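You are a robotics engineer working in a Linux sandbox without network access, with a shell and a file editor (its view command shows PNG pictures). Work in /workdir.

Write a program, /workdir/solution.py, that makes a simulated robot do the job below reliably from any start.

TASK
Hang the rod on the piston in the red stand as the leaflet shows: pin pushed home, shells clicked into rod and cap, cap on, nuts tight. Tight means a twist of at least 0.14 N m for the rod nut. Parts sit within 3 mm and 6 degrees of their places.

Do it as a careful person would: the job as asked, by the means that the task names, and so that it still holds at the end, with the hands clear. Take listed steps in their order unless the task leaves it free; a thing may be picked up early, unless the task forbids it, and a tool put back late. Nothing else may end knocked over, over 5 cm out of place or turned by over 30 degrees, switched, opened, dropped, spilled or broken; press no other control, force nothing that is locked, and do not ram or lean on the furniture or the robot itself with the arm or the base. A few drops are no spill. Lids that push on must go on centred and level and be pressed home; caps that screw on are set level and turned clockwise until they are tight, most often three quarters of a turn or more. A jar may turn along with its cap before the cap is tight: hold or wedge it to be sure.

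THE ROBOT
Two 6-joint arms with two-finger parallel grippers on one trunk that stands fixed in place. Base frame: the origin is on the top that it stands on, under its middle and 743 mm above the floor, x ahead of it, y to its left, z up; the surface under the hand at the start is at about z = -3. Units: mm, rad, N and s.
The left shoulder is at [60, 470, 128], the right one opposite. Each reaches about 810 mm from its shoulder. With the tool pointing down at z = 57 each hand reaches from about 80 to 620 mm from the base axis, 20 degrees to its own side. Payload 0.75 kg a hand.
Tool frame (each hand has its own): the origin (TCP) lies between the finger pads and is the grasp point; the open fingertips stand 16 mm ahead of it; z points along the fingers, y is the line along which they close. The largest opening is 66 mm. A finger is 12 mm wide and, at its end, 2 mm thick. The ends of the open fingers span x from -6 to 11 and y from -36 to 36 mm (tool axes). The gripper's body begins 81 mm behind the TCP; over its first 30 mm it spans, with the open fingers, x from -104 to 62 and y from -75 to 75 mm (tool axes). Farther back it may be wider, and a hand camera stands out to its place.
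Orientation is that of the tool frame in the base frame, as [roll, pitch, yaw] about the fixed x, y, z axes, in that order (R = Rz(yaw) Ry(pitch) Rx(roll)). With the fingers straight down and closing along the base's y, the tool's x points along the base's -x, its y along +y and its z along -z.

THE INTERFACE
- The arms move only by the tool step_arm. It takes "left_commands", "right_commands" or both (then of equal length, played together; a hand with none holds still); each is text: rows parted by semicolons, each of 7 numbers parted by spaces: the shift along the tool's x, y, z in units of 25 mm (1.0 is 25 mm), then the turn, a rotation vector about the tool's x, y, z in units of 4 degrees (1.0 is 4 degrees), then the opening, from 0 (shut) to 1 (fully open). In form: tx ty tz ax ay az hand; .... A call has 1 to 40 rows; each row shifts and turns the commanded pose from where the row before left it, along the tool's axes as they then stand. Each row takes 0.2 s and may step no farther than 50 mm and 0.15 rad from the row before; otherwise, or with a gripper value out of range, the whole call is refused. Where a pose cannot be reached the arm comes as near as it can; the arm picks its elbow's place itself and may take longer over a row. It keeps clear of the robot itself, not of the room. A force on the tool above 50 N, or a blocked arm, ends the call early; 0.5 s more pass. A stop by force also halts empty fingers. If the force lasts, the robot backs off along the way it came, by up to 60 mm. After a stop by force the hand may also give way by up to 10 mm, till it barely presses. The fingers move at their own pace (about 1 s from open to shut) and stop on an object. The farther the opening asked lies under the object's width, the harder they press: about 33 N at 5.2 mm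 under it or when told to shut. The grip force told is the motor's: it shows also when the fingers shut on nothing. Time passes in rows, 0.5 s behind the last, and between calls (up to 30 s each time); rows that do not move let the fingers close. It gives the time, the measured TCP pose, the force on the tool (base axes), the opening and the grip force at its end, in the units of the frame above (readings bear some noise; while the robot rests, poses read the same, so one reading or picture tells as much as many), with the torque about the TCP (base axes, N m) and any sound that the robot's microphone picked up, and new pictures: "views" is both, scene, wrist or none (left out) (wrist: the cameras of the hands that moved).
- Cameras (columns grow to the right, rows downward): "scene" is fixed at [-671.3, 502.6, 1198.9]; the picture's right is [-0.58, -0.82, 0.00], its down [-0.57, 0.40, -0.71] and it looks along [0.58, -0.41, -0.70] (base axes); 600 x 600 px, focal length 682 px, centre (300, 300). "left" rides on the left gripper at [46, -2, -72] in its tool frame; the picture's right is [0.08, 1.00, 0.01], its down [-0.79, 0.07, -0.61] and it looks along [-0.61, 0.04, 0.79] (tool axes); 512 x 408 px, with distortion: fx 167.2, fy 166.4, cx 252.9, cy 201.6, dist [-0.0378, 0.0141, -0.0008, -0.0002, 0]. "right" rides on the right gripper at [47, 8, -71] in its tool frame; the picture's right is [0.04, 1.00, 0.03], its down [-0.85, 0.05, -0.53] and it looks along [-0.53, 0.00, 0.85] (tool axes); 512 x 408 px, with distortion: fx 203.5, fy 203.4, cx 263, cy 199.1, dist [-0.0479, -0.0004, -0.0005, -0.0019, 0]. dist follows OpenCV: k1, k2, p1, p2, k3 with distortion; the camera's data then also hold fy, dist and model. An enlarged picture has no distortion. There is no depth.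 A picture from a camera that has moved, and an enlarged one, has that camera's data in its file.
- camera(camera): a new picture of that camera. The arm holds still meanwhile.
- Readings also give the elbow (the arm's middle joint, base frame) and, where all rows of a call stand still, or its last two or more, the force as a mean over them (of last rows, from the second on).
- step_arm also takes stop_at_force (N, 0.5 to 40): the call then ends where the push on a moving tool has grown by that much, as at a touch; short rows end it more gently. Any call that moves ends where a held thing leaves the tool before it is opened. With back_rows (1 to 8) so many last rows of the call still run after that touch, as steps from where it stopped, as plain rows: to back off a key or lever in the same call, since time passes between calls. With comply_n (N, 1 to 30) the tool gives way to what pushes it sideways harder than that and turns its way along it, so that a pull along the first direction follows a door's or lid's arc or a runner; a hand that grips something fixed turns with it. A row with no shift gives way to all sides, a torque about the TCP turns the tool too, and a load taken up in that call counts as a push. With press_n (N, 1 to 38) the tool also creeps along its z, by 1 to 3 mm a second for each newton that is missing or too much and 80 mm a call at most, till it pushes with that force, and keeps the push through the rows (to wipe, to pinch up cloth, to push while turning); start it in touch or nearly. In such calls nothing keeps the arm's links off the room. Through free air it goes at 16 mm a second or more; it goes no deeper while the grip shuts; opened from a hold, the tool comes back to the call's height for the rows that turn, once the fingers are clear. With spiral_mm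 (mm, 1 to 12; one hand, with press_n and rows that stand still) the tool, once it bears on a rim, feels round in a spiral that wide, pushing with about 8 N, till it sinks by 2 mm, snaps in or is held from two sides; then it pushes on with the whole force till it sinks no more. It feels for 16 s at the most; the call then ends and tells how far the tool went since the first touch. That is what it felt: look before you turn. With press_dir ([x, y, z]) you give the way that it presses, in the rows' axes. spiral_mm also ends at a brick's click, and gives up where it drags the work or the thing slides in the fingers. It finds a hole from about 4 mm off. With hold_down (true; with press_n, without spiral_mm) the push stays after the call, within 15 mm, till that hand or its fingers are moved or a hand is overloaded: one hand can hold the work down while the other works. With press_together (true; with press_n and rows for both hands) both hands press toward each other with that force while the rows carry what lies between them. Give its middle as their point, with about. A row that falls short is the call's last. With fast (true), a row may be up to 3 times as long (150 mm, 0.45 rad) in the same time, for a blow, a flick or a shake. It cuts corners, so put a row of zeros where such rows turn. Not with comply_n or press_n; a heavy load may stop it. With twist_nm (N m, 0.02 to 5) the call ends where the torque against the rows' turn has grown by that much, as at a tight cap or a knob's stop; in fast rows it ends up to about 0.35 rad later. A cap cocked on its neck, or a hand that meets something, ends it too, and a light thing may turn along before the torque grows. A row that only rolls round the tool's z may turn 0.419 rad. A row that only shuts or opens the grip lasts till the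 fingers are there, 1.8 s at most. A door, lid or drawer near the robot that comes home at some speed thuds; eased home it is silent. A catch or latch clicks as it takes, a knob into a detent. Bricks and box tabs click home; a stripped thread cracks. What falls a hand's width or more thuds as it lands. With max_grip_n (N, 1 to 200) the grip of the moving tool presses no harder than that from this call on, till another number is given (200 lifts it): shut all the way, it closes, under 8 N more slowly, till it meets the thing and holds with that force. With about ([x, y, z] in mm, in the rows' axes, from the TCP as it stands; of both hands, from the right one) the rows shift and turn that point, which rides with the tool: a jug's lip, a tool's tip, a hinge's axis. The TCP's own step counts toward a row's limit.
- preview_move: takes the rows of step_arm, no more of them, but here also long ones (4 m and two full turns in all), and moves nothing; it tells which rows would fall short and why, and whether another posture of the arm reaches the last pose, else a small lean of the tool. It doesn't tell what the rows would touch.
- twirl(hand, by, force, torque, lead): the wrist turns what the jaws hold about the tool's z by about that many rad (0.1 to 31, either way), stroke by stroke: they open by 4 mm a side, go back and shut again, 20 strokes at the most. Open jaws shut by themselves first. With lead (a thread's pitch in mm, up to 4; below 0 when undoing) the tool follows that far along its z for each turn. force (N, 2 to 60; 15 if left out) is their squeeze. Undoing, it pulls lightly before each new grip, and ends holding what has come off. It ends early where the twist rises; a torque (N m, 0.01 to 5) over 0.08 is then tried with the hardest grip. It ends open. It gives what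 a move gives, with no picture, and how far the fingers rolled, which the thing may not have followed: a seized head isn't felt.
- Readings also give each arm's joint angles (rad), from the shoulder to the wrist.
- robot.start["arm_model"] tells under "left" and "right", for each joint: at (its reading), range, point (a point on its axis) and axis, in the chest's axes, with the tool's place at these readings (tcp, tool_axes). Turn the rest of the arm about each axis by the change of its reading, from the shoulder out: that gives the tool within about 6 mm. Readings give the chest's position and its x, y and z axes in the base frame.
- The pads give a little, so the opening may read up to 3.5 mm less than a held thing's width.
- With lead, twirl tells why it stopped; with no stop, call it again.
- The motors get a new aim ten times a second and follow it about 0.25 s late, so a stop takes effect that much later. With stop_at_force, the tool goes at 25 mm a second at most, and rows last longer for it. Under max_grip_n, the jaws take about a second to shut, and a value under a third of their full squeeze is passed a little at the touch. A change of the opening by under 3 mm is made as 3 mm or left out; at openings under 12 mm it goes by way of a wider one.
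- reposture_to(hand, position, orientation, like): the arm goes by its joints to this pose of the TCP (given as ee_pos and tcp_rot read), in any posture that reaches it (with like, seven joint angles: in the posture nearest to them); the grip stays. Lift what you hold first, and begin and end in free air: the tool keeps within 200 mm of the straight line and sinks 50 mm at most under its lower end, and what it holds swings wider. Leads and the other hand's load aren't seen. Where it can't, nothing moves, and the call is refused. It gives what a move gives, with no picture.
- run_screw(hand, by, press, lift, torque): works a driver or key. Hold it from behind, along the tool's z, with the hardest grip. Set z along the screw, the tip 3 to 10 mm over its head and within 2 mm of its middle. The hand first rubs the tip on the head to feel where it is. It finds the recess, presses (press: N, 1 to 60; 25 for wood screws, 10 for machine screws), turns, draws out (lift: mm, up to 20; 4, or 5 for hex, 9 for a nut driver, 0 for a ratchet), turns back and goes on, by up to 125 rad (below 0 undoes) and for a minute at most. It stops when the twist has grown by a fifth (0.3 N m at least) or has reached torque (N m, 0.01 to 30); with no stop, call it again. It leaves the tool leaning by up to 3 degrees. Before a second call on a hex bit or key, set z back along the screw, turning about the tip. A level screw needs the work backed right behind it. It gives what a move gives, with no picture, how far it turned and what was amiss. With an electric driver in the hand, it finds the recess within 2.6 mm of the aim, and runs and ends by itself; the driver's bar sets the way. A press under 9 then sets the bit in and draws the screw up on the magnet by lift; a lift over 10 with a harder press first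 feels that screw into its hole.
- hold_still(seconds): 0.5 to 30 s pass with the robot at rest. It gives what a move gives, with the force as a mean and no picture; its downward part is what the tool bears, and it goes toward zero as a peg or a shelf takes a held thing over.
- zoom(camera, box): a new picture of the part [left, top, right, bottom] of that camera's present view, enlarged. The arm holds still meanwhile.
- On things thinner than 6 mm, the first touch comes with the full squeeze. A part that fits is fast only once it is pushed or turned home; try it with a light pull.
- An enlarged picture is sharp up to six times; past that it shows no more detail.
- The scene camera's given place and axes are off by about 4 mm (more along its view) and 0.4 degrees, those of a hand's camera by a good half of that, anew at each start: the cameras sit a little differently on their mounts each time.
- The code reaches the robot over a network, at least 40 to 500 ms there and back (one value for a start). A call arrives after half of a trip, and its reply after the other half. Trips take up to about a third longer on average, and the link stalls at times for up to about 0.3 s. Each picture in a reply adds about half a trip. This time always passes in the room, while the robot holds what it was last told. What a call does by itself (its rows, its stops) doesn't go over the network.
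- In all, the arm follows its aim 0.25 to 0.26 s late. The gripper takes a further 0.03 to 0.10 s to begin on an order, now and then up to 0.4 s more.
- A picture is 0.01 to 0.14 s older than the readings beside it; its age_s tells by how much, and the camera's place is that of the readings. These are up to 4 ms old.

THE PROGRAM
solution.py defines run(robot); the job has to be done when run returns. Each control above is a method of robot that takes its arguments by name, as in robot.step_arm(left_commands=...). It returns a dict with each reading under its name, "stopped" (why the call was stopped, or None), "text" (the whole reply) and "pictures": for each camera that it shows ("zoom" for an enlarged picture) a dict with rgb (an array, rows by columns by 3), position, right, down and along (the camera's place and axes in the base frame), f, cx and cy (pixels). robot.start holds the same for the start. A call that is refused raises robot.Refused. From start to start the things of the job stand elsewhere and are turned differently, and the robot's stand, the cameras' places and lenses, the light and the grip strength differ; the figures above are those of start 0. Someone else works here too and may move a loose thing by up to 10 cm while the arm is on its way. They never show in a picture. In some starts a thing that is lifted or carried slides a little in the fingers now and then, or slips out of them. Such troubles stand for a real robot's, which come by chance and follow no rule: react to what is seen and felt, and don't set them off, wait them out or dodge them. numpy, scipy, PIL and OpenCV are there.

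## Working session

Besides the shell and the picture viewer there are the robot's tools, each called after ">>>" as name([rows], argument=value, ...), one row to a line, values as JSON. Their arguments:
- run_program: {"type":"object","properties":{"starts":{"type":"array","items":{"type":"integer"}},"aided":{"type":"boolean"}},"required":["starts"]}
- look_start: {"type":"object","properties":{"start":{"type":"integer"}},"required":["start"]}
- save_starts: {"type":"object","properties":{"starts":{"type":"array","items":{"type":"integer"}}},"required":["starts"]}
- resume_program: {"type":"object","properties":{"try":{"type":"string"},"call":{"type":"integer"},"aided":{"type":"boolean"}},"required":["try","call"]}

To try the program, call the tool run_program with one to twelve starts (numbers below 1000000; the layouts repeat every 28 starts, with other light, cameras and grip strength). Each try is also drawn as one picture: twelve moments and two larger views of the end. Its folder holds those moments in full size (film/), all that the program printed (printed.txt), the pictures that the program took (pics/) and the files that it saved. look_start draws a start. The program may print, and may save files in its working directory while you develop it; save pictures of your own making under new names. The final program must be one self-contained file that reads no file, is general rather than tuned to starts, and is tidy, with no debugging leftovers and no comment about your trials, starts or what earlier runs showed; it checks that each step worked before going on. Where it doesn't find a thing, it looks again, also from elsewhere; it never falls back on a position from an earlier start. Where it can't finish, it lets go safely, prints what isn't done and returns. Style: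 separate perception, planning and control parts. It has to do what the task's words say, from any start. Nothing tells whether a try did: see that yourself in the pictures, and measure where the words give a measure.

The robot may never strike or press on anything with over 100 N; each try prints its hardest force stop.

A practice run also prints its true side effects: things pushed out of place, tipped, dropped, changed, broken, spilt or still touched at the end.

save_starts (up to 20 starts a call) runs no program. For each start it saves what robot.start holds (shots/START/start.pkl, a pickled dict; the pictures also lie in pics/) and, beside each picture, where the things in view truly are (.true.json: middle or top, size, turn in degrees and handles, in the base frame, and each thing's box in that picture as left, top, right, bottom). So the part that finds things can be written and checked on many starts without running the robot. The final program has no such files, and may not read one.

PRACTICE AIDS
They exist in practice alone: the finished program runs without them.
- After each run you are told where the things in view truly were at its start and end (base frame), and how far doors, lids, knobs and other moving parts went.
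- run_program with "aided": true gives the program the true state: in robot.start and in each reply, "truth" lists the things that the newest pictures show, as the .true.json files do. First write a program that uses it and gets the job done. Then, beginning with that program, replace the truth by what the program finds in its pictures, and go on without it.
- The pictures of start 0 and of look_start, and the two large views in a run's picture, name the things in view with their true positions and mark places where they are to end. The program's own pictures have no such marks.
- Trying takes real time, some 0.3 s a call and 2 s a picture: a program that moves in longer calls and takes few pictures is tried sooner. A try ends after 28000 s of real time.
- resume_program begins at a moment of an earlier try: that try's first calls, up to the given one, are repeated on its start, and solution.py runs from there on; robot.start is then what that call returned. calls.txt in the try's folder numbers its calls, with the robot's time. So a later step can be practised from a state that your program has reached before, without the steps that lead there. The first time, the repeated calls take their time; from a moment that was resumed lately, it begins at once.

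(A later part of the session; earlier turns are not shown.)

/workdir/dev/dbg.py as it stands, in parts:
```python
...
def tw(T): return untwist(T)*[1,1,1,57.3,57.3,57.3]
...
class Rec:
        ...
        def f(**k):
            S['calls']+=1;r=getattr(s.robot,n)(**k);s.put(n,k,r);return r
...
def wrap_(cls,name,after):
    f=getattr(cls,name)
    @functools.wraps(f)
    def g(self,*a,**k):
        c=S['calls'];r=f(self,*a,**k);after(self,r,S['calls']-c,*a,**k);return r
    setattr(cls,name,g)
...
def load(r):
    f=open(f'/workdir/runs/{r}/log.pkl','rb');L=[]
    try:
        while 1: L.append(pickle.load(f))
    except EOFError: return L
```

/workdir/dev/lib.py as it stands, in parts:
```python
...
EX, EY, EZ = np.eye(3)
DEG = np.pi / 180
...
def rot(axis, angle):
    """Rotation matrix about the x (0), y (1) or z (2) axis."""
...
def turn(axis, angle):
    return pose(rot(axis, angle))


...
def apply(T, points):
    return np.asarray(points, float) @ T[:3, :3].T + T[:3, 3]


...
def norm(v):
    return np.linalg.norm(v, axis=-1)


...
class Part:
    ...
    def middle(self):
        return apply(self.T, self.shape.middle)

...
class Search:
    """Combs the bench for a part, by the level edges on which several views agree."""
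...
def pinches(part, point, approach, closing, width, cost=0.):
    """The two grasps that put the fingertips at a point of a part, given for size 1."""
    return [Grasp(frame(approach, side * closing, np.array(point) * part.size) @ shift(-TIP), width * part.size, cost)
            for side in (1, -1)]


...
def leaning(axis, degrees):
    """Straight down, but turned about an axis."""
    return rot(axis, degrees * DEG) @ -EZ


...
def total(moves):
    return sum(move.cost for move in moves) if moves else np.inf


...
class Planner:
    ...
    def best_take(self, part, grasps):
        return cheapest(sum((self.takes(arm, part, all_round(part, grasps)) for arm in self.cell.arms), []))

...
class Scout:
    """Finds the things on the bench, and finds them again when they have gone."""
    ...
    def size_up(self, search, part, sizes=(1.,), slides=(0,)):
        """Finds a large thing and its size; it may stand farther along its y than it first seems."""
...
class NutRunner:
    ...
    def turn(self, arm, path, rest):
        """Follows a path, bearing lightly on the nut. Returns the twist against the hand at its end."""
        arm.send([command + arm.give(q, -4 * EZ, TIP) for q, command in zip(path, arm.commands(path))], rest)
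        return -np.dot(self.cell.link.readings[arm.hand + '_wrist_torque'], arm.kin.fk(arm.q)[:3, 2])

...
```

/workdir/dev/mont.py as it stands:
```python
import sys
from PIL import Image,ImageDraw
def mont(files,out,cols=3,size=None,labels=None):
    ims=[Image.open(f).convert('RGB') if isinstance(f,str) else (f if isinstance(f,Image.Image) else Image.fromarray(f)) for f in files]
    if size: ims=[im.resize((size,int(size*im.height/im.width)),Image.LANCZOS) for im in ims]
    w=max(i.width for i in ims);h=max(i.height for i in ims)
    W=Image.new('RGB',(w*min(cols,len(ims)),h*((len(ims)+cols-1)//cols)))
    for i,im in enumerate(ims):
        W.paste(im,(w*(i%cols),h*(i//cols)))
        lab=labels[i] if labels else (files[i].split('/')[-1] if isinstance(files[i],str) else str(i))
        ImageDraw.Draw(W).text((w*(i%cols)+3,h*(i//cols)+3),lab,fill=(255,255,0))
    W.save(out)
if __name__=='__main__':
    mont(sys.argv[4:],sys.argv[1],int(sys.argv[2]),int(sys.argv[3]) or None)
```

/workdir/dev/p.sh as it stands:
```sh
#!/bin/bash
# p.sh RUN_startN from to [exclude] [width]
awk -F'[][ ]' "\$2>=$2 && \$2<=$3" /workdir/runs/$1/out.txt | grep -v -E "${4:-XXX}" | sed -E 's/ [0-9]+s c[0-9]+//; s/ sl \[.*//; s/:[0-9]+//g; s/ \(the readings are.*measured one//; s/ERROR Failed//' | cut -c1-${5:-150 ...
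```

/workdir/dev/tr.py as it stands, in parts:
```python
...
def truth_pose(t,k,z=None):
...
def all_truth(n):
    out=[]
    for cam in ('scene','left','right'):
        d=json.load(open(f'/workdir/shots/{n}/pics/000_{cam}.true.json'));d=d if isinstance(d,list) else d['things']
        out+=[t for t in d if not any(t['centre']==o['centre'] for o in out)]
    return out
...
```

```bash
cd /workdir/dev; sed -n 118,185p ../src/10_view.py; cat > /tmp/a.py <<'E'
from dbg import *
from mont import mont
import tr
c=pickle.load(open('/workdir/runs/034_start68/ck_0.pkl','rb'))[0].cell
wrap_(Search,'guesses',lambda s,r,n,p,*a,**k:p.name=='leaflet' and print([(round(m,2),tw(T)[[0,1,5]].round()) for m,T in r]))
wrap_(Search,'candidates',lambda s,r,n,p,*a,**k:p.name=='leaflet' and print([(round(float(f.score),2),int(f.count),tw(f.T)[[0,1,5]].round()) for f in r]))
s=Scout(c);se=Search(c.bench,c.bench.views);s.size_up(se,c.kit.stand);s.size_up(se,c.kit.leaflet,(0.96, 1.07), range(-100, 101, 25))
T=tr.truth_pose([t for t in c.truth if t['name']=='leaflet'][0],1);print(tw(T))
im=np.dstack([c.bench.bare*200]*3).astype(np.uint8)
for TT,col in((T,(0,255,0)),(c.kit.leaflet.T,(255,0,0))):
    cv2.polylines(im,[(apply(TT,[(0,-200,0),(0,200,0),(180,200,0),(180,-200,0)])[:,:2]-c.bench.CORNER).astype(np.int32)],True,col,3)
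mont([im,'/workdir/runs/034_start68/film/00_0s.png'],'/workdir/view/a.jpg',2,450)
E
PYTHONPATH=.:$PYTHONPATH python3 /tmp/a.py | sed 's/array//g'
```

```text
                          i + v - radius - (uu * dv - uv * du) / det])
    return np.array(pairs).reshape(-1, 2, 2)


class Bench:
    """A map of the chipped paint on the bench top, 1 mm a pixel, on which cameras find themselves."""

    CORNER = np.array([-100., -620.])
    SIZE = (760, 1240)

    def __init__(self):
        self.z = 0.
        self.views = []
        self.speckle, self.bare = None, None

    def points(self, pixels):
        xy = np.asarray(pixels, float) + self.CORNER
        return np.concatenate([xy, np.full_like(xy[..., :1], self.z)], axis=-1)

    def flatten(self, view, image, height=0., T=None):
        """An image of the view as seen from straight above, exact at a height over the bench."""
        plane = np.array([[1, 0, self.CORNER[0]], [0, 1, self.CORNER[1]], [0, 0, self.z + height], [0, 0, 1]])
        H = view.K @ inv(view.T if T is None else T)[:3] @ plane
        return cv2.warpPerspective(image, H, self.SIZE, flags=cv2.INTER_LINEAR | cv2.WARP_INVERSE_MAP)

    def coarseness(self, view, points):
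        """How many mm of the bench one pixel of the view covers at these points."""
        sight = points - view.T[:3, 3]
        ahead = np.maximum(sight @ view.T[:3, 2], 1e-3) / norm(sight)
        return np.where(ahead > 0.45, view.pixel_size(points) * norm(sight) / np.abs(sight[..., 2]), 99)

    def sharpness(self, view):
        """Weight of the view at each pixel of the map; zero where it does not show the bench well."""
        grid = np.stack(np.meshgrid(*[np.arange(4.5, n, 10) for n in self.SIZE]), axis=-1)
        coarse = cv2.resize(self.coarseness(view, self.points(grid)).astype(np.float32), self.SIZE)
        inside = self.flatten(view, np.ones(view.rgb.shape[:2], np.float32)) > 0.99
        return (inside & (coarse < 4)) / (1 + coarse ** 2)

    def pattern(self, view):
        """The view's share of the map: how much bluer each spot is than its surroundings."""
        logs = blur(view.logs(), 0.7)
        tint = self.flatten(view, logs[..., 2] - logs[..., 0])
        light = self.flatten(view, logs[..., 1])
        ok = self.sharpness(view) > 0
        if ok.sum() < 1000:
            return np.zeros_like(tint)
        paint = ok & (tint >= np.percentile(tint[ok], 80))
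        ok = grow(ok & (light > np.median(light[paint]) - 0.8) & (tint > np.median(tint[paint]) - 0.7), -3)
        detail = tint - blur(tint * ok, 6) / (blur(ok, 6) + 1e-3)
        return np.clip(blur(detail * ok, 0.8), -0.15, 0.15) * ok

    def redraw(self):
        """Merges the map's views, trusting each where it agrees with the others."""
        patterns = [self.pattern(v) for v in self.views]
        weights = [self.sharpness(v) * (p != 0) for v, p in zip(self.views, patterns)]
        total = sum(w * p for w, p in zip(weights, patterns))
        offered = sum(weights)
        for w, p in zip(weights, patterns):
            rest = total - w * p
            agreement = blur(p * rest, 4) / np.sqrt(blur(p * p, 4) * blur(rest * rest, 4) + 1e-10)
            w *= 0.02 + np.clip(2.5 * agreement - 1.25, 0, 1)
        self.bare = blur(sum(weights) > 0.35 * offered, 5) > 0.5
        self.speckle = sum(w * p for w, p in zip(weights, patterns)) / (sum(weights) + np.float32(1e-9))

    def locate(self, view, doubt):
        """Corrects the view's pose, which may be off by doubt mm on the bench.

        Returns the square root of the information on that pose, or None without a match.
[(0.39, ([116., -28.,   0.])), (0.37, ([641., -43., 178.])), (0.37, ([123., -15., 178.])), (0.37, ([  79., -361.,  -89.])), (0.35, ([293., 173.,   8.])), (0.34, ([645.,  61., 178.])), (0.32, ([311.,  57.,   8.])), (0.32, ([ -21., -363.,  -89.]))]
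[(0.35, 2332, ([ -22., -358.,  -90.])), (0.25, 3005, ([124., -15., 178.])), (0.26, 3380, ([291., 170.,   9.])), (0.23, 2574, ([  80., -359.,  -90.])), (0.15, 3465, ([115., -29.,  -1.])), (0.2, 3269, ([309.,  58.,   9.])), (0.09, 3315, ([640., -39., 179.])), (0.09, 3207, ([640.,  63., 179.]))]
[287.61 203.84  -4.     0.     0.     9.  ]
```

View /workdir/view/a.jpg

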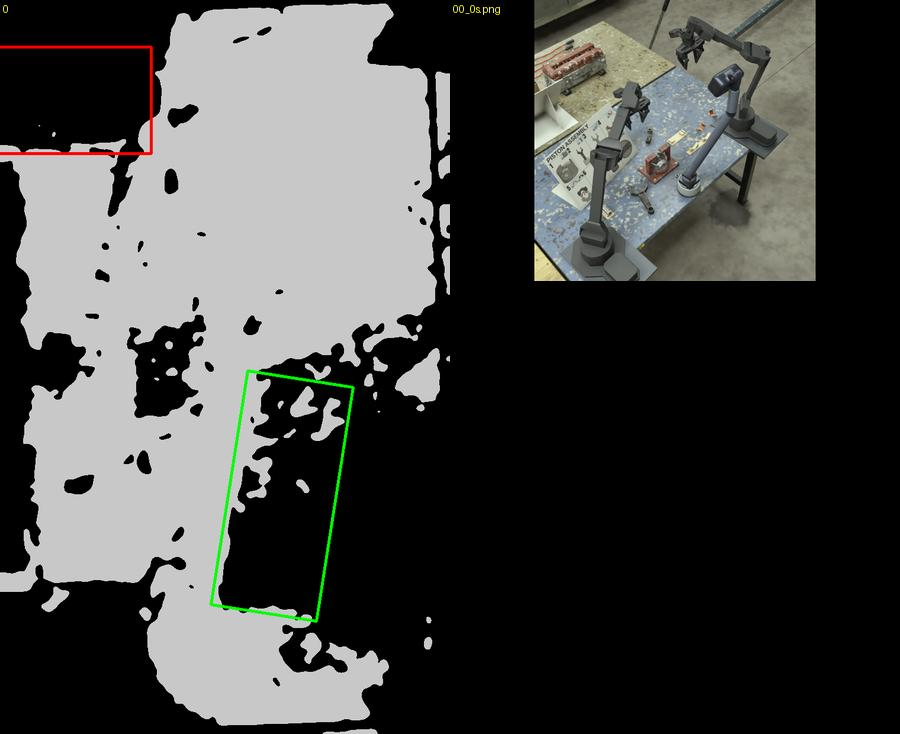

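```bash
cd /workdir; dev/p.sh 034_start67 746 790 "TRUTH|>>|look rod|nut sc" 120; dev/p.sh 034_start32 530 661 "TRUTH|>>|look rod|nut sc|rod sc|travel" 150 | head -30;  dev/p.sh 034_start61 575 593 "TRUTH|>>|look rod|nut sc" 150; python3 -c "
import pickle;print(pickle.load(open('shots/0/start.pkl','rb'))['arm_model']['right']['range'])"
```

```text
[746] nutlook h 6.42 yaw 5.40 rod [ 1.24 -0.01 -0.06]
[746] DONE second nut on
[746] CHECKPOINT 9 call 746
[749] travel left [ 0.01 -0.35 1.45 -0.01 1.85 0.01] [316. 471. 371.]
[751] travel right [ 1.38 0.2 1.33 -0.02 1.58 -2.26] [141. -55. 221.]
[754] travel right [-0. -0.35 1.45 0. 1.85 -0.01] [ 318. -468. 369.]
[756] travel left [-1.85 -0.05 2.16 1.59 0.8 1.04] [ 82. 25. 206.]
[760] nutlook h 6.23 yaw 3.83 rod [ 1.23 -0.05 -0.06]
[760] ('the right arm cannot move straight there') line < slide < close_on < tighten < tighten_nut < <lambda> < attempt
[764] travel left [-0.01 -0.35 1.45 0.01 1.85 -0.01] [316. 469. 371.]
[766] travel right [ 1.38 0.2 1.34 -0.03 1.58 -2.24] [142. -57. 220.]
[769] travel right [-0. -0.35 1.45 0. 1.85 -0.01] [ 320. -468. 369.]
[770] travel left [-0.95 0.08 2.01 -1.45 0.93 -0.69] [183. 23. 198.]
[774] nutlook h 6.47 yaw 3.49 rod [ 1.06 0.08 -0.17]
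[774] ('the right arm cannot move straight there') line < slide < close_on < tighten < tighten_nut < <lambda> < attempt
[777] travel left [ 0.01 -0.35 1.45 -0. 1.86 0.01] [315. 473. 370.]
[779] travel right [ 1.38 0.21 1.32 -0.03 1.58 -2.23] [146. -55. 219.]
[782] travel right [ 0.01 -0.34 1.45 0. 1.85 -0. ] [ 320. -466. 368.]
[784] travel left [-1.93 0. 2.16 1.62 1.02 2.33] [ 79. 37. 203.]
[788] nutlook h 6.31 yaw 4.11 rod [ 1.17 -0.01 -0.11]
[788] ('the right arm cannot move straight there') line < slide < close_on < tighten < tighten_nut < <lambda> < attempt

[531] align nut in rod [ -0.54 -29.05 166.33 0.42 0.57 -61.43] w 12.00
[533] settle right 1 err [-0.11 0.12 0.19] deg 0.35
[536] align nut in rod [ -0.3 -30.11 158.01 0.03 -0.24 -60.29] w 12.00
[540] settle right 4 err [ 0.19 0.2 -0.93] deg 0.54
[546] push right 6 missing 4.09 e 6.00 err [-1.18 0.83 4.09] deg 0.61 F [-1.2, -2.2, 7.6]
[549] align nut in rod [ 0.68 -25.54 155.42 -2.15 -1.16 -60.79] w 12.00
[549] ('the nut does not go onto its stud') require < start_nut < <lambda> < attempt
[563] align nut in rod [ 0.87 -30.1 165.51 0.76 -0.25 -62.53] w 12.00
[564] settle right 0 err [0.03 0.09 0.75] deg 0.39
[567] align nut in rod [ 0.03 -29.99 158.57 -0.14 -0.27 -60.39] w 12.00
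[576] settle right 9 err [ 0.1 -0.04 1.11] deg 0.24
[583] push right 7 missing 3.30 e 6.00 err [-0.05 -0.12 3.3 ] deg 0.17 F [0.2, 0.0, 11.3]
[586] align nut in rod [ 0.32 -30.07 153.63 0.02 -0.54 -59.73] w 12.00
[590] ('the right arm cannot move straight there') line < slide < let_go < stroke < start_nut < <lambda> < attempt
[593] DONE first nut on
[593] CHECKPOINT 8 call 593
[661] REFOUND nut [ 357.56 -212.51 6.56] [0.02 0. 1. ]

[576] travel right [-0. -0.35 1.45 0. 1.86 0. ] [ 311. -473. 367.]
[577] travel left [-1.33 0.38 1.04 0. 1.78 -1.49] [163. 23. 233.]
[579] travel left [ 0.01 -0.35 1.45 -0.01 1.85 0. ] [325. 466. 371.]
[581] travel right [ 2. 0.06 2.05 -1.46 1.19 -1.68] [ 82. -49. 210.]
[586] nutlook h 6.76 yaw 32.88 rod [ 1.35 -0.04 -0.1 ]
[590] settle left 1 err [-0.11 0.27 -0.18] deg 0.29
[591] settle left 1 err [-0.14 -0.19 -0.64] deg 0.45
[592] ('the fingers did not close well on the nut') require < close_on < tighten < tighten_nut < <lambda> < attempt

[[-3.05433, 3.05433], [-1.81514, 1.22173], [0.0, 0.0], [0.03491, 3.10669], [-3.05433, 3.05433], [-1.8326, 2.19911], [-3.05433, 3.05433]]
```

```bash
cd /workdir/dev; cat > /tmp/a.py <<'E'
from dbg import *
for run,ck in (('74','8'),('74','1'),('68','5')):
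  j=pickle.load(open(f'/workdir/runs/034_start{run}/ck_{ck}.pkl','rb'))[0];c=j.cell;P=j.planner
  nut=min(j.kit.nuts,key=lambda n:norm(n.middle()-[80,0,0]));print(run,ck,nut.middle(),c.foot[:3,3],j.kit.stand.T[:3,3])
  T0=nut.T
  for lean in (0,12,25,45,55):
    for side in (0,10,-10):
      o=[]
      for d in (0,10,20,-20,-10):
        nut.T=T0@turn(2,d*DEG)
        G=pinches(nut,4.5*EZ,rot(1,side*DEG)@leaning(0,lean),EX,12.3,0)
        o.append('%.0f'%total(P.best_take(nut,G)))
      print(lean,side,*o,end=' | ')
    print()
E
PYTHONPATH=.:$PYTHONPATH python3 /tmp/a.py
```

```text
74 8 [94.91 29.18  1.83] [ 1.26 -0.69 -0.46] [173.16  17.86  -3.18]
0 0 inf inf 3 inf inf | 0 10 inf 22 19 6 7 | 0 -10 inf 22 19 6 7 | 
12 0 inf inf inf 33 inf | 12 10 inf inf inf 34 inf | 12 -10 inf inf inf inf inf | 
25 0 inf inf inf inf inf | 25 10 inf inf 20 inf inf | 25 -10 inf inf inf inf 10 | 
45 0 inf inf inf 4 8 | 45 10 inf inf inf 3 inf | 45 -10 inf inf inf inf 4 | 
55 0 inf 34 20 4 4 | 55 10 inf 14 9 4 inf | 55 -10 29 inf 31 7 4 | 
74 1 [94.91 29.18  1.83] [ 1.26 -0.69 -0.46] [173.31  17.85  -3.01]
0 0 6 6 3 4 3 | 0 10 7 6 5 4 5 | 0 -10 7 6 5 4 5 | 
12 0 inf inf inf 9 inf | 12 10 inf inf 8 32 inf | 12 -10 inf 34 11 2 3 | 
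25 0 inf inf inf inf inf | 25 10 inf inf 18 inf inf | 25 -10 inf inf inf inf 16 | 
45 0 inf inf inf 4 inf | 45 10 inf inf inf 3 inf | 45 -10 inf inf inf inf 4 | 
55 0 inf inf 22 4 4 | 55 10 inf 22 9 4 inf | 55 -10 29 inf 33 6 4 | 
68 5 [76.65 -5.83  2.61] [ 0.09  0.81 -0.23] [175.38  12.61  -3.78]
0 0 inf inf inf inf inf | 0 10 inf inf 22 inf inf | 0 -10 inf inf 22 inf inf | 
12 0 inf inf inf inf inf | 12 10 inf inf inf inf inf | 12 -10 inf inf inf inf inf | 
25 0 inf inf inf inf inf | 25 10 inf inf inf inf inf | 25 -10 inf inf inf inf inf | 
45 0 inf inf inf inf inf | 45 10 inf inf inf inf inf | 45 -10 inf inf inf inf inf | 
55 0 inf inf inf 17 inf | 55 10 inf inf inf inf inf | 55 -10 inf inf inf inf 23 | 
```

```bash
cd /workdir/dev; sed -i "s/(('74','8'),('74','1'),('68','5'))/(('68','1'),)/" /tmp/a.py; PYTHONPATH=.:$PYTHONPATH python3 /tmp/a.py; cat > /tmp/b.py <<'E'
from dbg import *
import tr
for n in range(28):
    if n==6: continue
    T=tr.all_truth(n);p=[t for t in T if t['name'].endswith('piston')]
    print(n,p and np.array(p[0]['centre'][:2]).astype(int),*[t['name'].split()[-1][:2]+str(np.array(t['centre'][:2]).astype(int)) for t in T if t['name'].split()[-1] in('nut','shell','cap') and (norm(np.array(t['centre'][:2]))<135 or norm(np.array(t['centre'][:2])-[60,-470])<170 or p and norm(np.subtract(t['centre'],p[0]['centre'])[:2])<100)],end='; ')
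E
PYTHONPATH=.:$PYTHONPATH python3 /tmp/b.py | sed 's/  */ /g; s/\[ /[/g'
```

```text
68 1 [76.65 -5.83  2.61] [ 0.09  0.81 -0.23] [175.4   12.57  -3.73]
0 0 inf inf inf inf inf | 0 10 inf inf 19 inf inf | 0 -10 inf inf 19 inf inf | 
12 0 inf inf 25 inf inf | 12 10 inf inf inf inf inf | 12 -10 inf inf 22 inf inf | 
25 0 inf inf inf inf inf | 25 10 inf inf inf inf inf | 25 -10 inf inf inf inf inf | 
45 0 inf inf inf inf inf | 45 10 inf inf inf inf inf | 45 -10 inf inf inf inf inf | 
55 0 inf inf inf 17 inf | 55 10 inf inf inf inf inf | 55 -10 inf inf inf inf 22 | 
0 []; 1 [377 69]; 2 [] ca[13 -347]; 3 [178 32] sh[64 -335]; 4 [181 -12]; 5 [] sh[56 -325]; 7 [161 18] sh[197 80]; 8 [176 16]; 9 [140 -14]; 10 [158 24]; 11 [142 -80] sh[212 -510]; 12 [176 11] sh[203 -424] nu[47 -100]; 13 [180 38]; 14 [158 -49] sh[218 -482]; 15 [151 -28] nu[56 -311] nu[244 -60]; 16 [] sh[206 -446]; 17 [157 -18]; 18 [172 19] nu[94 30] nu[267 3]; 19 [] ca[25 -118] nu[195 -390]; 20 [] sh[80 -75] nu[133 -352]; 21 [] nu[203 -443]; 22 [182 -7] nu[77 -354]; 23 [173 -7]; 24 [175 20] sh[162 -346]; 25 [171 -10]; 26 [165 22]; 27 [182 3]; 
```

```bash
cd /workdir; ls; wc -l src/* 2>/dev/null || wc -l dev/src/*; cat dev/build.sh; cat dev/sub.py
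```

```text
dev
pics
runs
shots
solution.py
src
start0
view
   106 src/00_head.py
   230 src/10_view.py
   114 src/11_shapes.py
   129 src/12_edges.py
   225 src/13_parts.py
   121 src/14_search.py
    83 src/20_kinematics.py
   101 src/21_calibration.py
   193 src/22_space.py
    68 src/23_grasps.py
   181 src/24_planner.py
   119 src/30_arm.py
   109 src/31_hand.py
   236 src/32_cell.py
    98 src/33_scout.py
   134 src/34_handling.py
    82 src/35_nuts.py
   369 src/36_job.py
  2698 total
#!/bin/bash
# usage: build.sh [experiment.py]  -> dev/lib.py (all of src) and solution.py (lib + optional experiment)
cd /workdir; python3 - "$@" <<'P'
import glob,sys
t='\n\n\n'.join(open(f).read().strip('\n') for f in sorted(glob.glob('src/*.py')))+'\n'
open('dev/lib.py','w').write(t)
if len(sys.argv)>1: t='import sys;sys.path.insert(0,"/workdir/dev")\nfrom lib import *\n'+''.join(open(f).read() for f in sys.argv[1:])
open('solution.py','w').write(t)
P
def sub(f,a,b,n=1):
    f='/workdir/src/'+f if '/' not in f else f
    import glob;f=glob.glob(f+'*')[0];s=open(f).read();assert s.count(a)>=1,(f,a);assert n==0 or s.count(a)==n,(f,a,s.count(a));open(f,'w').write(s.replace(a,b))
def between(f,a,b,new):
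    import glob;f=glob.glob('/workdir/src/'+f+'*')[0];s=open(f).read();i=s.index(a);j=s.index(b,i) if b else len(s);open(f,'w').write(s[:i]+new+s[j:])
```

```bash
cd /workdir; cat src/32_cell.py src/33_scout.py
```

```text
class Cell:
    """The robot and what it knows of its workplace: it looks, and it moves clear of things."""

    # Poses from which the hands' cameras survey the bench: bearing toward the other arm, distance from
    # the shoulder, and the tool's lean outward, lean to the side and roll.
    SURVEY = ((15, 270, 0, 0, 0), (45, 330, 0, -15, 0), (72, 400, 8, 0, 0), (55, 400, 12, 20, 90),
              (35, 400, 18, -20, -90), (60, 330, 25, 0, 130), (65, 220, -8, 10, -45), (80, 190, -10, 0, 20))
    SAFE_HEIGHT = 335

    def __init__(self, robot):
        self.link = Link(robot)
        self.arms = [Arm(self.link, hand) for hand in HANDS]
        self.scene = View(robot.start['pictures']['scene'])
        self.bench, self.kit = Bench(), Kit()
        self.foot = np.eye(4)  # the pose of the mast's foot

    def other(self, arm):
        return self.arms[arm is self.arms[0]]

    def holder(self, part):
        return next((arm for arm in self.arms if arm.held is part), None)

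    @contextlib.contextmanager
    def supposing(self, part, T):
        """Takes a part to lie at pose T, and the hands to be empty, while a plan is made."""
        before = part.T, part.base, [arm.held for arm in self.arms]
        part.T, part.base, (self.arms[0].held, self.arms[1].held) = T, None, (None, None)
        try:
            yield
        finally:
            part.T, part.base, (self.arms[0].held, self.arms[1].held) = before

    def things(self):
        """All that is known to stand on the bench or to be in a hand."""
        for arm in self.arms:
            if arm.held:
                arm.held.T = arm.pose() @ arm.hold
        for part in self.kit.loose:
            if part.base:
                part.T = None if part.base.T is None else part.base.T @ part.seat
        return [p for p in (self.kit.leaflet, *self.kit.fixed, *self.kit.loose) if p.T is not None]

    def blocks(self, apart):
        """Blocks for the robot's body and for all things, apart from some and from what sits on those."""
        things = [p for p in self.things() if p not in apart and not (p.base and p.base in apart)]
        return robot_blocks(self.foot, [arm.kin.shoulder for arm in self.arms]) + sum(map(part_blocks, things), [])

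    def room(self, places, part):
        """How far the bench is free round the spots under some places, for a part to lie there."""
        free = cv2.distanceTransform(grow(grow(self.bench.bare, 12), -12).astype(np.uint8), cv2.DIST_L2, 5)
        column, row = (places[:, :2] - self.bench.CORNER).astype(int).T
        balls = np.array([(x, y, self.bench.z + 10, 0) for x, y, _ in places])
        return np.minimum(free[row, column], block_distances(np.array(self.blocks([part])), balls).min(1))

    def space(self, arm, touching=None, alone=False, without=None):
        """The arm's surroundings; alone takes the other arm to be at home.

        Given things that they are touching, the fingers may come up to these and to the bench.
        """
        other = self.other(arm)
        top = [block(np.eye(4), (-900, -1500, -100), (1500, 1500, self.bench.z))]
        hard = self.blocks([arm.held, without, *(touching or [])]) + (top if touching is None else [])
        balls = Space(other, [], [], None).gripping(other.width).body(other.home if alone else other.q)
        load = apply(arm.hold, arm.held.outline) if arm.held else ()
        return Space(arm, hard, sum(map(part_blocks, touching or []), top), np.vstack(balls)).gripping(arm.width, load)

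    def travel(self, arm, q):
        """Takes an arm to some joint readings; an empty arm that is in the way goes home first."""
        other, space, route = self.other(arm), self.space(arm), None
        if norm(q - arm.q) < 0.01:
            return
        if not other.held and norm(other.q - other.home) > 0.1 and q is not arm.home:
            if ball_clearance(np.vstack(space.body(q)), space.balls) > 70:
                with contextlib.suppress(Failed):
                    route = space.route(arm.q, q)
            if route is None:
                self.travel(other, other.home)
        arm.trail = []
        arm.traverse(eased(route or self.space(arm).route(arm.q, q)))

    def blockers(self, looker, *posture):
        """The bodies that may stand in a camera's way, as (shape, pose); posture is the looker's joints and width."""
        bodies = [(p.shape, p.T) for p in self.things()] + [(MAST, self.foot @ MAST_POSE), (MAST_FOOT, self.foot)]
        for arm in self.arms:
            q, width = posture if posture and arm is looker else (arm.q, arm.width)
            T, points = arm.cal.chain(q)
            bodies += [(FINGERS[side], T @ shift(side * width / 2 * EY)) for side in (-1, 1)]
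            bodies += [(LINK, frame(points[i + 1] - points[i], rot(2, q[0])[:, 1], points[i])) for i in (1, 2)]
            if arm is not looker:
                bodies += [(PALM, T), (HAND_CAMERA, arm.camera())]
        return bodies

    def aimed(self, arm, T=None):
        """The whole view of a hand's camera, or of the scene camera, without a new picture."""
        view = copy.copy(arm.lens if arm else self.scene)
        view.T = T if T is not None else arm.camera() if arm else self.scene.T
        return view

    def picture(self, arm, points=None):
        """A new view from a hand's camera, or from the scene camera, enlarged round some points."""
        camera, whole = arm.hand if arm else 'scene', self.aimed(arm)
        if points is None:
            view = View(self.link.call('camera', camera=camera)['pictures'][camera], whole.T)
        else:
            view = View(self.link.call('zoom', camera=camera, box=whole.box(points))['pictures']['zoom'], whole.T)
        view.blockers = self.blockers(arm)
        return view

    def sees(self, arm, point):
        """Whether a point lies near enough in front of a hand's camera."""
        view = self.aimed(arm)
        return view.holds(view.project(point)) and norm(view.T[:3, 3] - point) < 420

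    def pictures(self, points, first=None):
        """Enlarged views of some points from all cameras that face them, beginning with one hand's."""
        middle = points.mean(0)
        arms = [arm for arm in sorted(self.arms, key=lambda arm: arm is not first) if arm is first or self.sees(arm, middle)]
        return [self.picture(arm, points + 8 * unit(points - middle)) for arm in (*arms, None)]

    def take_bearings(self, arm):
        """Improves an arm's calibration by what its camera sees of the bench."""
        view = self.picture(arm)
        information = self.bench.locate(view, 12)
        if information is not None:
            arm.cal.learn(arm.cal.camera_misfit(arm.q, view.T, information))

    def rise(self, arm):
        """Lifts a hand straight up to where nothing on the bench can be in its way."""
        T = arm.pose()
        for lean in np.arange(0, 60, 10) * DEG:
            heading = rot(2, arm.q[0])
            up = pose(heading @ rot(1, -lean) @ heading.T @ T[:3, :3], [*T[:2, 3], max(T[2, 3], self.SAFE_HEIGHT)])
            if arm.cal.reading(up) is not None:
                return arm.follow(eased([arm.q, arm.cal.reading(up)]))
        raise Failed(f'the {arm.hand} arm cannot rise')

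    def find_fingertips(self, arm):
        """Learns how the camera sits on the hand from where it sees the fingers."""
        sights = []
        for width in (25, 45, MAX_WIDTH):
            arm.set_fingers(width)
            view = self.picture(arm, apply(arm.pose(), corners((-15, -width / 2 - 14, 0), (15, width / 2 + 14, 20))))
            view.T, view.blockers = arm.cal.seat(), []
            sights.append((Shape(*[finger_solid(side, arm.width) for side in (-1, 1)]), [view]))
        tip = TIP
        for doubt in (2.5, 0.7):
            fits = [Fit(*sight, shift(tip - TIP), [doubt] * 3 + [0.004] * 3, 0.05, TIP) for sight in sights]
            tip = np.median([apply(fit.T, TIP) for fit in fits], axis=0)
        if np.median([fit.score for fit in fits]) > 0.2:
            arm.cal.learn(arm.cal.fingertip_misfit(apply(inv(arm.cal.seat()), tip)))

    def survey_poses(self, arm):
        inward = -np.sign(arm.kin.shoulder[1])
        for bearing, distance, lean, side, roll in self.SURVEY:
            heading = rot(2, inward * bearing * DEG)
            R = heading @ rot(1, np.pi - lean * DEG) @ rot(0, inward * side * DEG) @ rot(2, inward * roll * DEG)
            q = arm.kin.ik(pose(R, [*(arm.kin.shoulder + distance * heading[:, 0])[:2], self.SAFE_HEIGHT + 10]))
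            if arm.kin.within_limits(q):
                yield q

    def survey(self, arm):
        """Shows the bench to a hand's camera from several poses. Returns (joints, view, information) for each."""
        sightings = []
        for i, q in enumerate(self.survey_poses(arm)):
            arm.follow(eased([arm.q, q]))
            if i == 1:
                self.find_fingertips(arm)
            view = self.picture(arm)
            information = self.bench.locate(view, 110)
            if information is not None and np.all(np.less(gap(view.T, view.told), (100, 0.25))):
                sightings.append((arm.q, view, information))
                self.bench.views.append(view)
        arm.follow(eased([arm.q, arm.home]))
        if len(sightings) < 3:
            raise Failed(f'the {arm.hand} camera does not find itself on the bench')
        return sightings

    def calibrate(self):
        """Maps the bench and learns the arms' errors on it."""
        for arm in self.arms:
            self.rise(arm)
            arm.follow(eased([arm.q, arm.home + [0.5 * np.sign(arm.kin.shoulder[1]), 0, 0, 0, 0, 0]]))
        self.bench.z = -5.
        for x, y in itertools.product((90, 370), (-370, -70, 230)):
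            self.bench.views.append(self.picture(None, corners((x - 140, y - 150, 0), (x + 140, y + 150, 0))))
        tiles = len(self.bench.views)
        self.bench.redraw()
        sightings = {arm.cal: self.survey(arm) for arm in self.arms}
        for _ in range(2):
            self.bench.adjust(tiles)
        tie_bench_to_arms(self.bench, sightings)
        self.bench.redraw()
        self.scene.T = self.bench.views[0].T
        self.find_mast()

    def find_mast(self):
        for doubt in (6, 2):
            self.foot = Fit(MAST_FOOT, self.bench.views, self.foot, [doubt, doubt, doubt / 2, 0.001, 0.001, 0.005], 0.5).T

    def viewpoints(self, arm, point, distance, elevation, space):
        """Reachable (cost, joints) from which a hand's camera faces a point, best across the scene camera's view."""
        random = np.random.default_rng(int(self.link.readings['t']))
        aim = inv(arm.cal.seat() @ frame(arm.cal.seat()[2, :3] - 0.17 * arm.cal.seat()[0, :3], EY))
        across = unit(np.cross(EZ, self.scene.T[:3, 3] - point))
        options = []
        for _ in range(900):
            higher, further = random.normal(0, 0.25), random.uniform(1, 1.8)
            direction = rot(2, random.uniform(-np.pi, np.pi)) @ rot(1, -elevation - higher)[:, 0]
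            T = frame(-direction, random.standard_normal(3), point + direction * distance * further) @ aim
            options.append((2 * abs(higher) + 1.5 * further - 1.5 * abs(direction @ across) + space.least_strain(T), T))
        for cost, T in sorted(options, key=lambda option: option[0])[:120]:
            q = space.rate([T])[1]
            if q is not None and space.clearance(q) > 22:
                yield cost + 0.05 * np.abs(q - arm.q).sum() + (q[4] * arm.q[4] < 0), q

    def face(self, arm, parts, point, distance=150, elevation=0.6, avoid=()):
        """Brings a hand's camera to where it sees some parts well, and tells whether it could.

        It keeps out of the way of the other hand, which is going to take the poses to avoid.
        """
        other, space = self.other(arm), self.space(arm).gripping(MAX_WIDTH)
        for q in (other.cal.reading(T, np.sign(other.q[4])) for T in avoid):
            space.balls = space.balls if q is None else np.vstack([space.balls, *self.space(other).body(q)])
        options = []
        for cost, q in itertools.islice(self.viewpoints(arm, point, distance, elevation, space), 12):
            view = self.aimed(arm, arm.cal.tool(q) @ arm.cal.seat())
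            view.blockers = self.blockers(arm, q, MAX_WIDTH)
            for part in parts:
                seen = apply(part.T, part.shape.seen(view, part.T, 2000)[0])
                cost -= 3 / len(parts) * np.log(1 + np.sum(norm(seen - point) < distance / 3))
            options.append((cost, q))
        if options:
            self.travel(arm, min(options, key=lambda option: option[0])[1])
            arm.set_fingers(MAX_WIDTH)
            self.take_bearings(arm)
        return bool(options)
class Scout:
    """Finds the things on the bench, and finds them again when they have gone."""

    REACH = 150  # mm round a place that one look covers

    def __init__(self, cell):
        self.cell, self.kit = cell, cell.kit

    def bodies(self, part):
        """What takes up room on the bench, besides this part."""
        cell = self.cell
        return ([(p.shape, p.T) for p in cell.things() if part not in (p, p.base)] + [(MAST_FOOT, cell.foot)]
                + [(ARM_BASE, shift([*arm.kin.shoulder[:2], 0])) for arm in cell.arms])

    def size_up(self, search, part, sizes=(1.,), slides=(0,)):
        """Finds a large thing and its size; it may stand farther along its y than it first seems."""
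        def best(fits):
            return max(fits, key=lambda fit: fit.score * np.sqrt(fit.count))

        T = best(search.candidates(part, part.ways()[:1], self.bodies(part), growth=0.05)).T
        views, spread = search.best_views(part, T, 10), np.array([3, 0.02 * part.extent, 1, 0.005, 0.005, 0.02, 0.035])
        fit = best(Fit(shape, views, T @ shift(y * EY), spread, 0.5, (0, 0, 0))
                   for shape, y in itertools.product([Shape(*part.solids, size=size) for size in sizes], slides))
        part.resize(fit.shape.size * fit.size)
        fit = measure(part, views, fit.T, 0.4 * spread, 0.5, (0, 0, 0))
        part.resize(part.size * fit.size)
        part.found(fit.T)

    def take_stock(self):
        """Finds what the views of the survey show. The stand gives the size of the whole kit."""
        kit, search = self.kit, Search(self.cell.bench, self.cell.bench.views)
        self.size_up(search, kit.stand)
        self.size_up(search, kit.leaflet, (0.96, 1.07), range(-100, 101, 25))
        kit.resize(kit.stand.size)
        resting_pin = Part('pin on its rest', pin_rest_solids() + pin_solids(PIN_REST_HEIGHT), twins=kit.pin_rest.twins[1:])
        resting_pin.resize(kit.size)
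        for part in (kit.rod, kit.cradle, kit.tray, resting_pin, kit.cap, *kit.shells, *kit.nuts):
            ways = part.ways(2) if part in kit.shells else part.ways()[:1]
            fit = search.candidates(part, ways, self.bodies(part), count=5)[0]
            if merit(part, fit) > CLEAR:
                part.found(fit.T)
                if part is resting_pin:
                    kit.pin_rest.found(fit.T)
                    kit.pin.found(fit.T @ shift(PIN_REST_HEIGHT * kit.size * EZ))

    def find_circlip(self):
        """Turns the stand's x toward the circlip. It is looked for in the bore that the scene camera faces."""
        stand, clip = self.kit.stand, Shape(*circlip_solids(), size=self.kit.size)
        facing, averted = sorted((stand.T @ twin for twin in stand.twins),
                                 key=lambda T: -apply(inv(T), self.cell.scene.T[:3, 3])[0])
        view = self.cell.picture(None, apply(facing, clip.corners))
        views = Fit(stand.shape, [view], facing, np.repeat([0.1, 0.001], 3), 1.).views
        stand.found(facing if Fit(clip, views, facing, np.repeat([0.1, 0.001], 3), 0.1).score > SURE else averted)

    def overlook(self, place):
        """Views of the bench round a place, from the scene camera and from the hands' cameras on several sides."""
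        cell, area = self.cell, place + corners(*np.outer([-1, 1], [self.REACH, self.REACH, 0]))
        views, sides = [], []
        for arm in sorted(cell.arms, key=lambda arm: (bool(arm.held), norm(arm.kin.shoulder - place))):
            for _, q in cell.viewpoints(arm, place, 230, 1.1, cell.space(arm, alone=True)):
                side = unit((arm.cal.tool(q) @ arm.cal.seat())[:3, 3] - place)
                if len(sides) < 4 and all(norm(side - other) > 0.4 for other in sides):
                    with contextlib.suppress(Failed):
                        cell.travel(arm, q)
                        if not arm.held:
                            arm.set_fingers(MAX_WIDTH)
                        cell.take_bearings(arm)
                        views += [cell.picture(arm, area)] + [cell.picture(None, area) for _ in range(len(sides) == 0)]
                        sides.append(side)
        return views or [cell.picture(None, area)]

    def confirm(self, part, T):
        """Tests a guess in enlarged pictures."""
        views = self.cell.pictures(apply(T, part.shape.corners))
        fit = Fit(part.shape, views, T, np.maximum(lying_spread(T, 2, 6 / part.extent), np.repeat([1, 0.08], 3)), 0.6)
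        return Fit(part.shape, views, fit.T, np.repeat([1, 0.05], 3), 0.6)

    def places(self, near):
        """Spots on the bench to look at: a given one, then all others, the nearest first."""
        grid = np.array([(x, y, self.cell.bench.z) for x in (70, 280, 490) for y in range(-440, 441, 220)])
        in_leaflet = -block_distances(np.array(part_blocks(self.kit.leaflet)), np.pad(grid + 50 * EZ, ((0, 0), (0, 1))))
        return [np.r_[near[:2], self.cell.bench.z], *sorted(grid[in_leaflet.max(1) < 40], key=lambda p: norm(p - near))]

    def make_sure(self, part, *hints):
        """Looks for a part if it is lost: where it was, at some poses that it may have taken, and all over the bench."""
        if not part.lost:
            return
        near = (self.kit.stand if part.T is None else part).middle()
        guesses = [] if part.T is None else [T for T in (part.T, *hints) if norm(apply(T, part.shape.middle) - near) < 100]
        part.T, part.base = None, None
        for place in self.places(near):
            search = Search(self.cell.bench, self.overlook(place))
            fits = search.candidates(part, part.ways(), self.bodies(part), place, self.REACH, 12)
            fits = [self.confirm(part, T) for T in guesses + [fit.T for fit in fits[:3] if fit.score > FAINT]]
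            best, guesses = max(fits, key=lambda fit: merit(part, fit), default=None), []
            if best and merit(part, best) > (CLEAR + SURE) / 2:
                return part.found(best.T)
        raise Failed(f'the {part.name} was not found')
```

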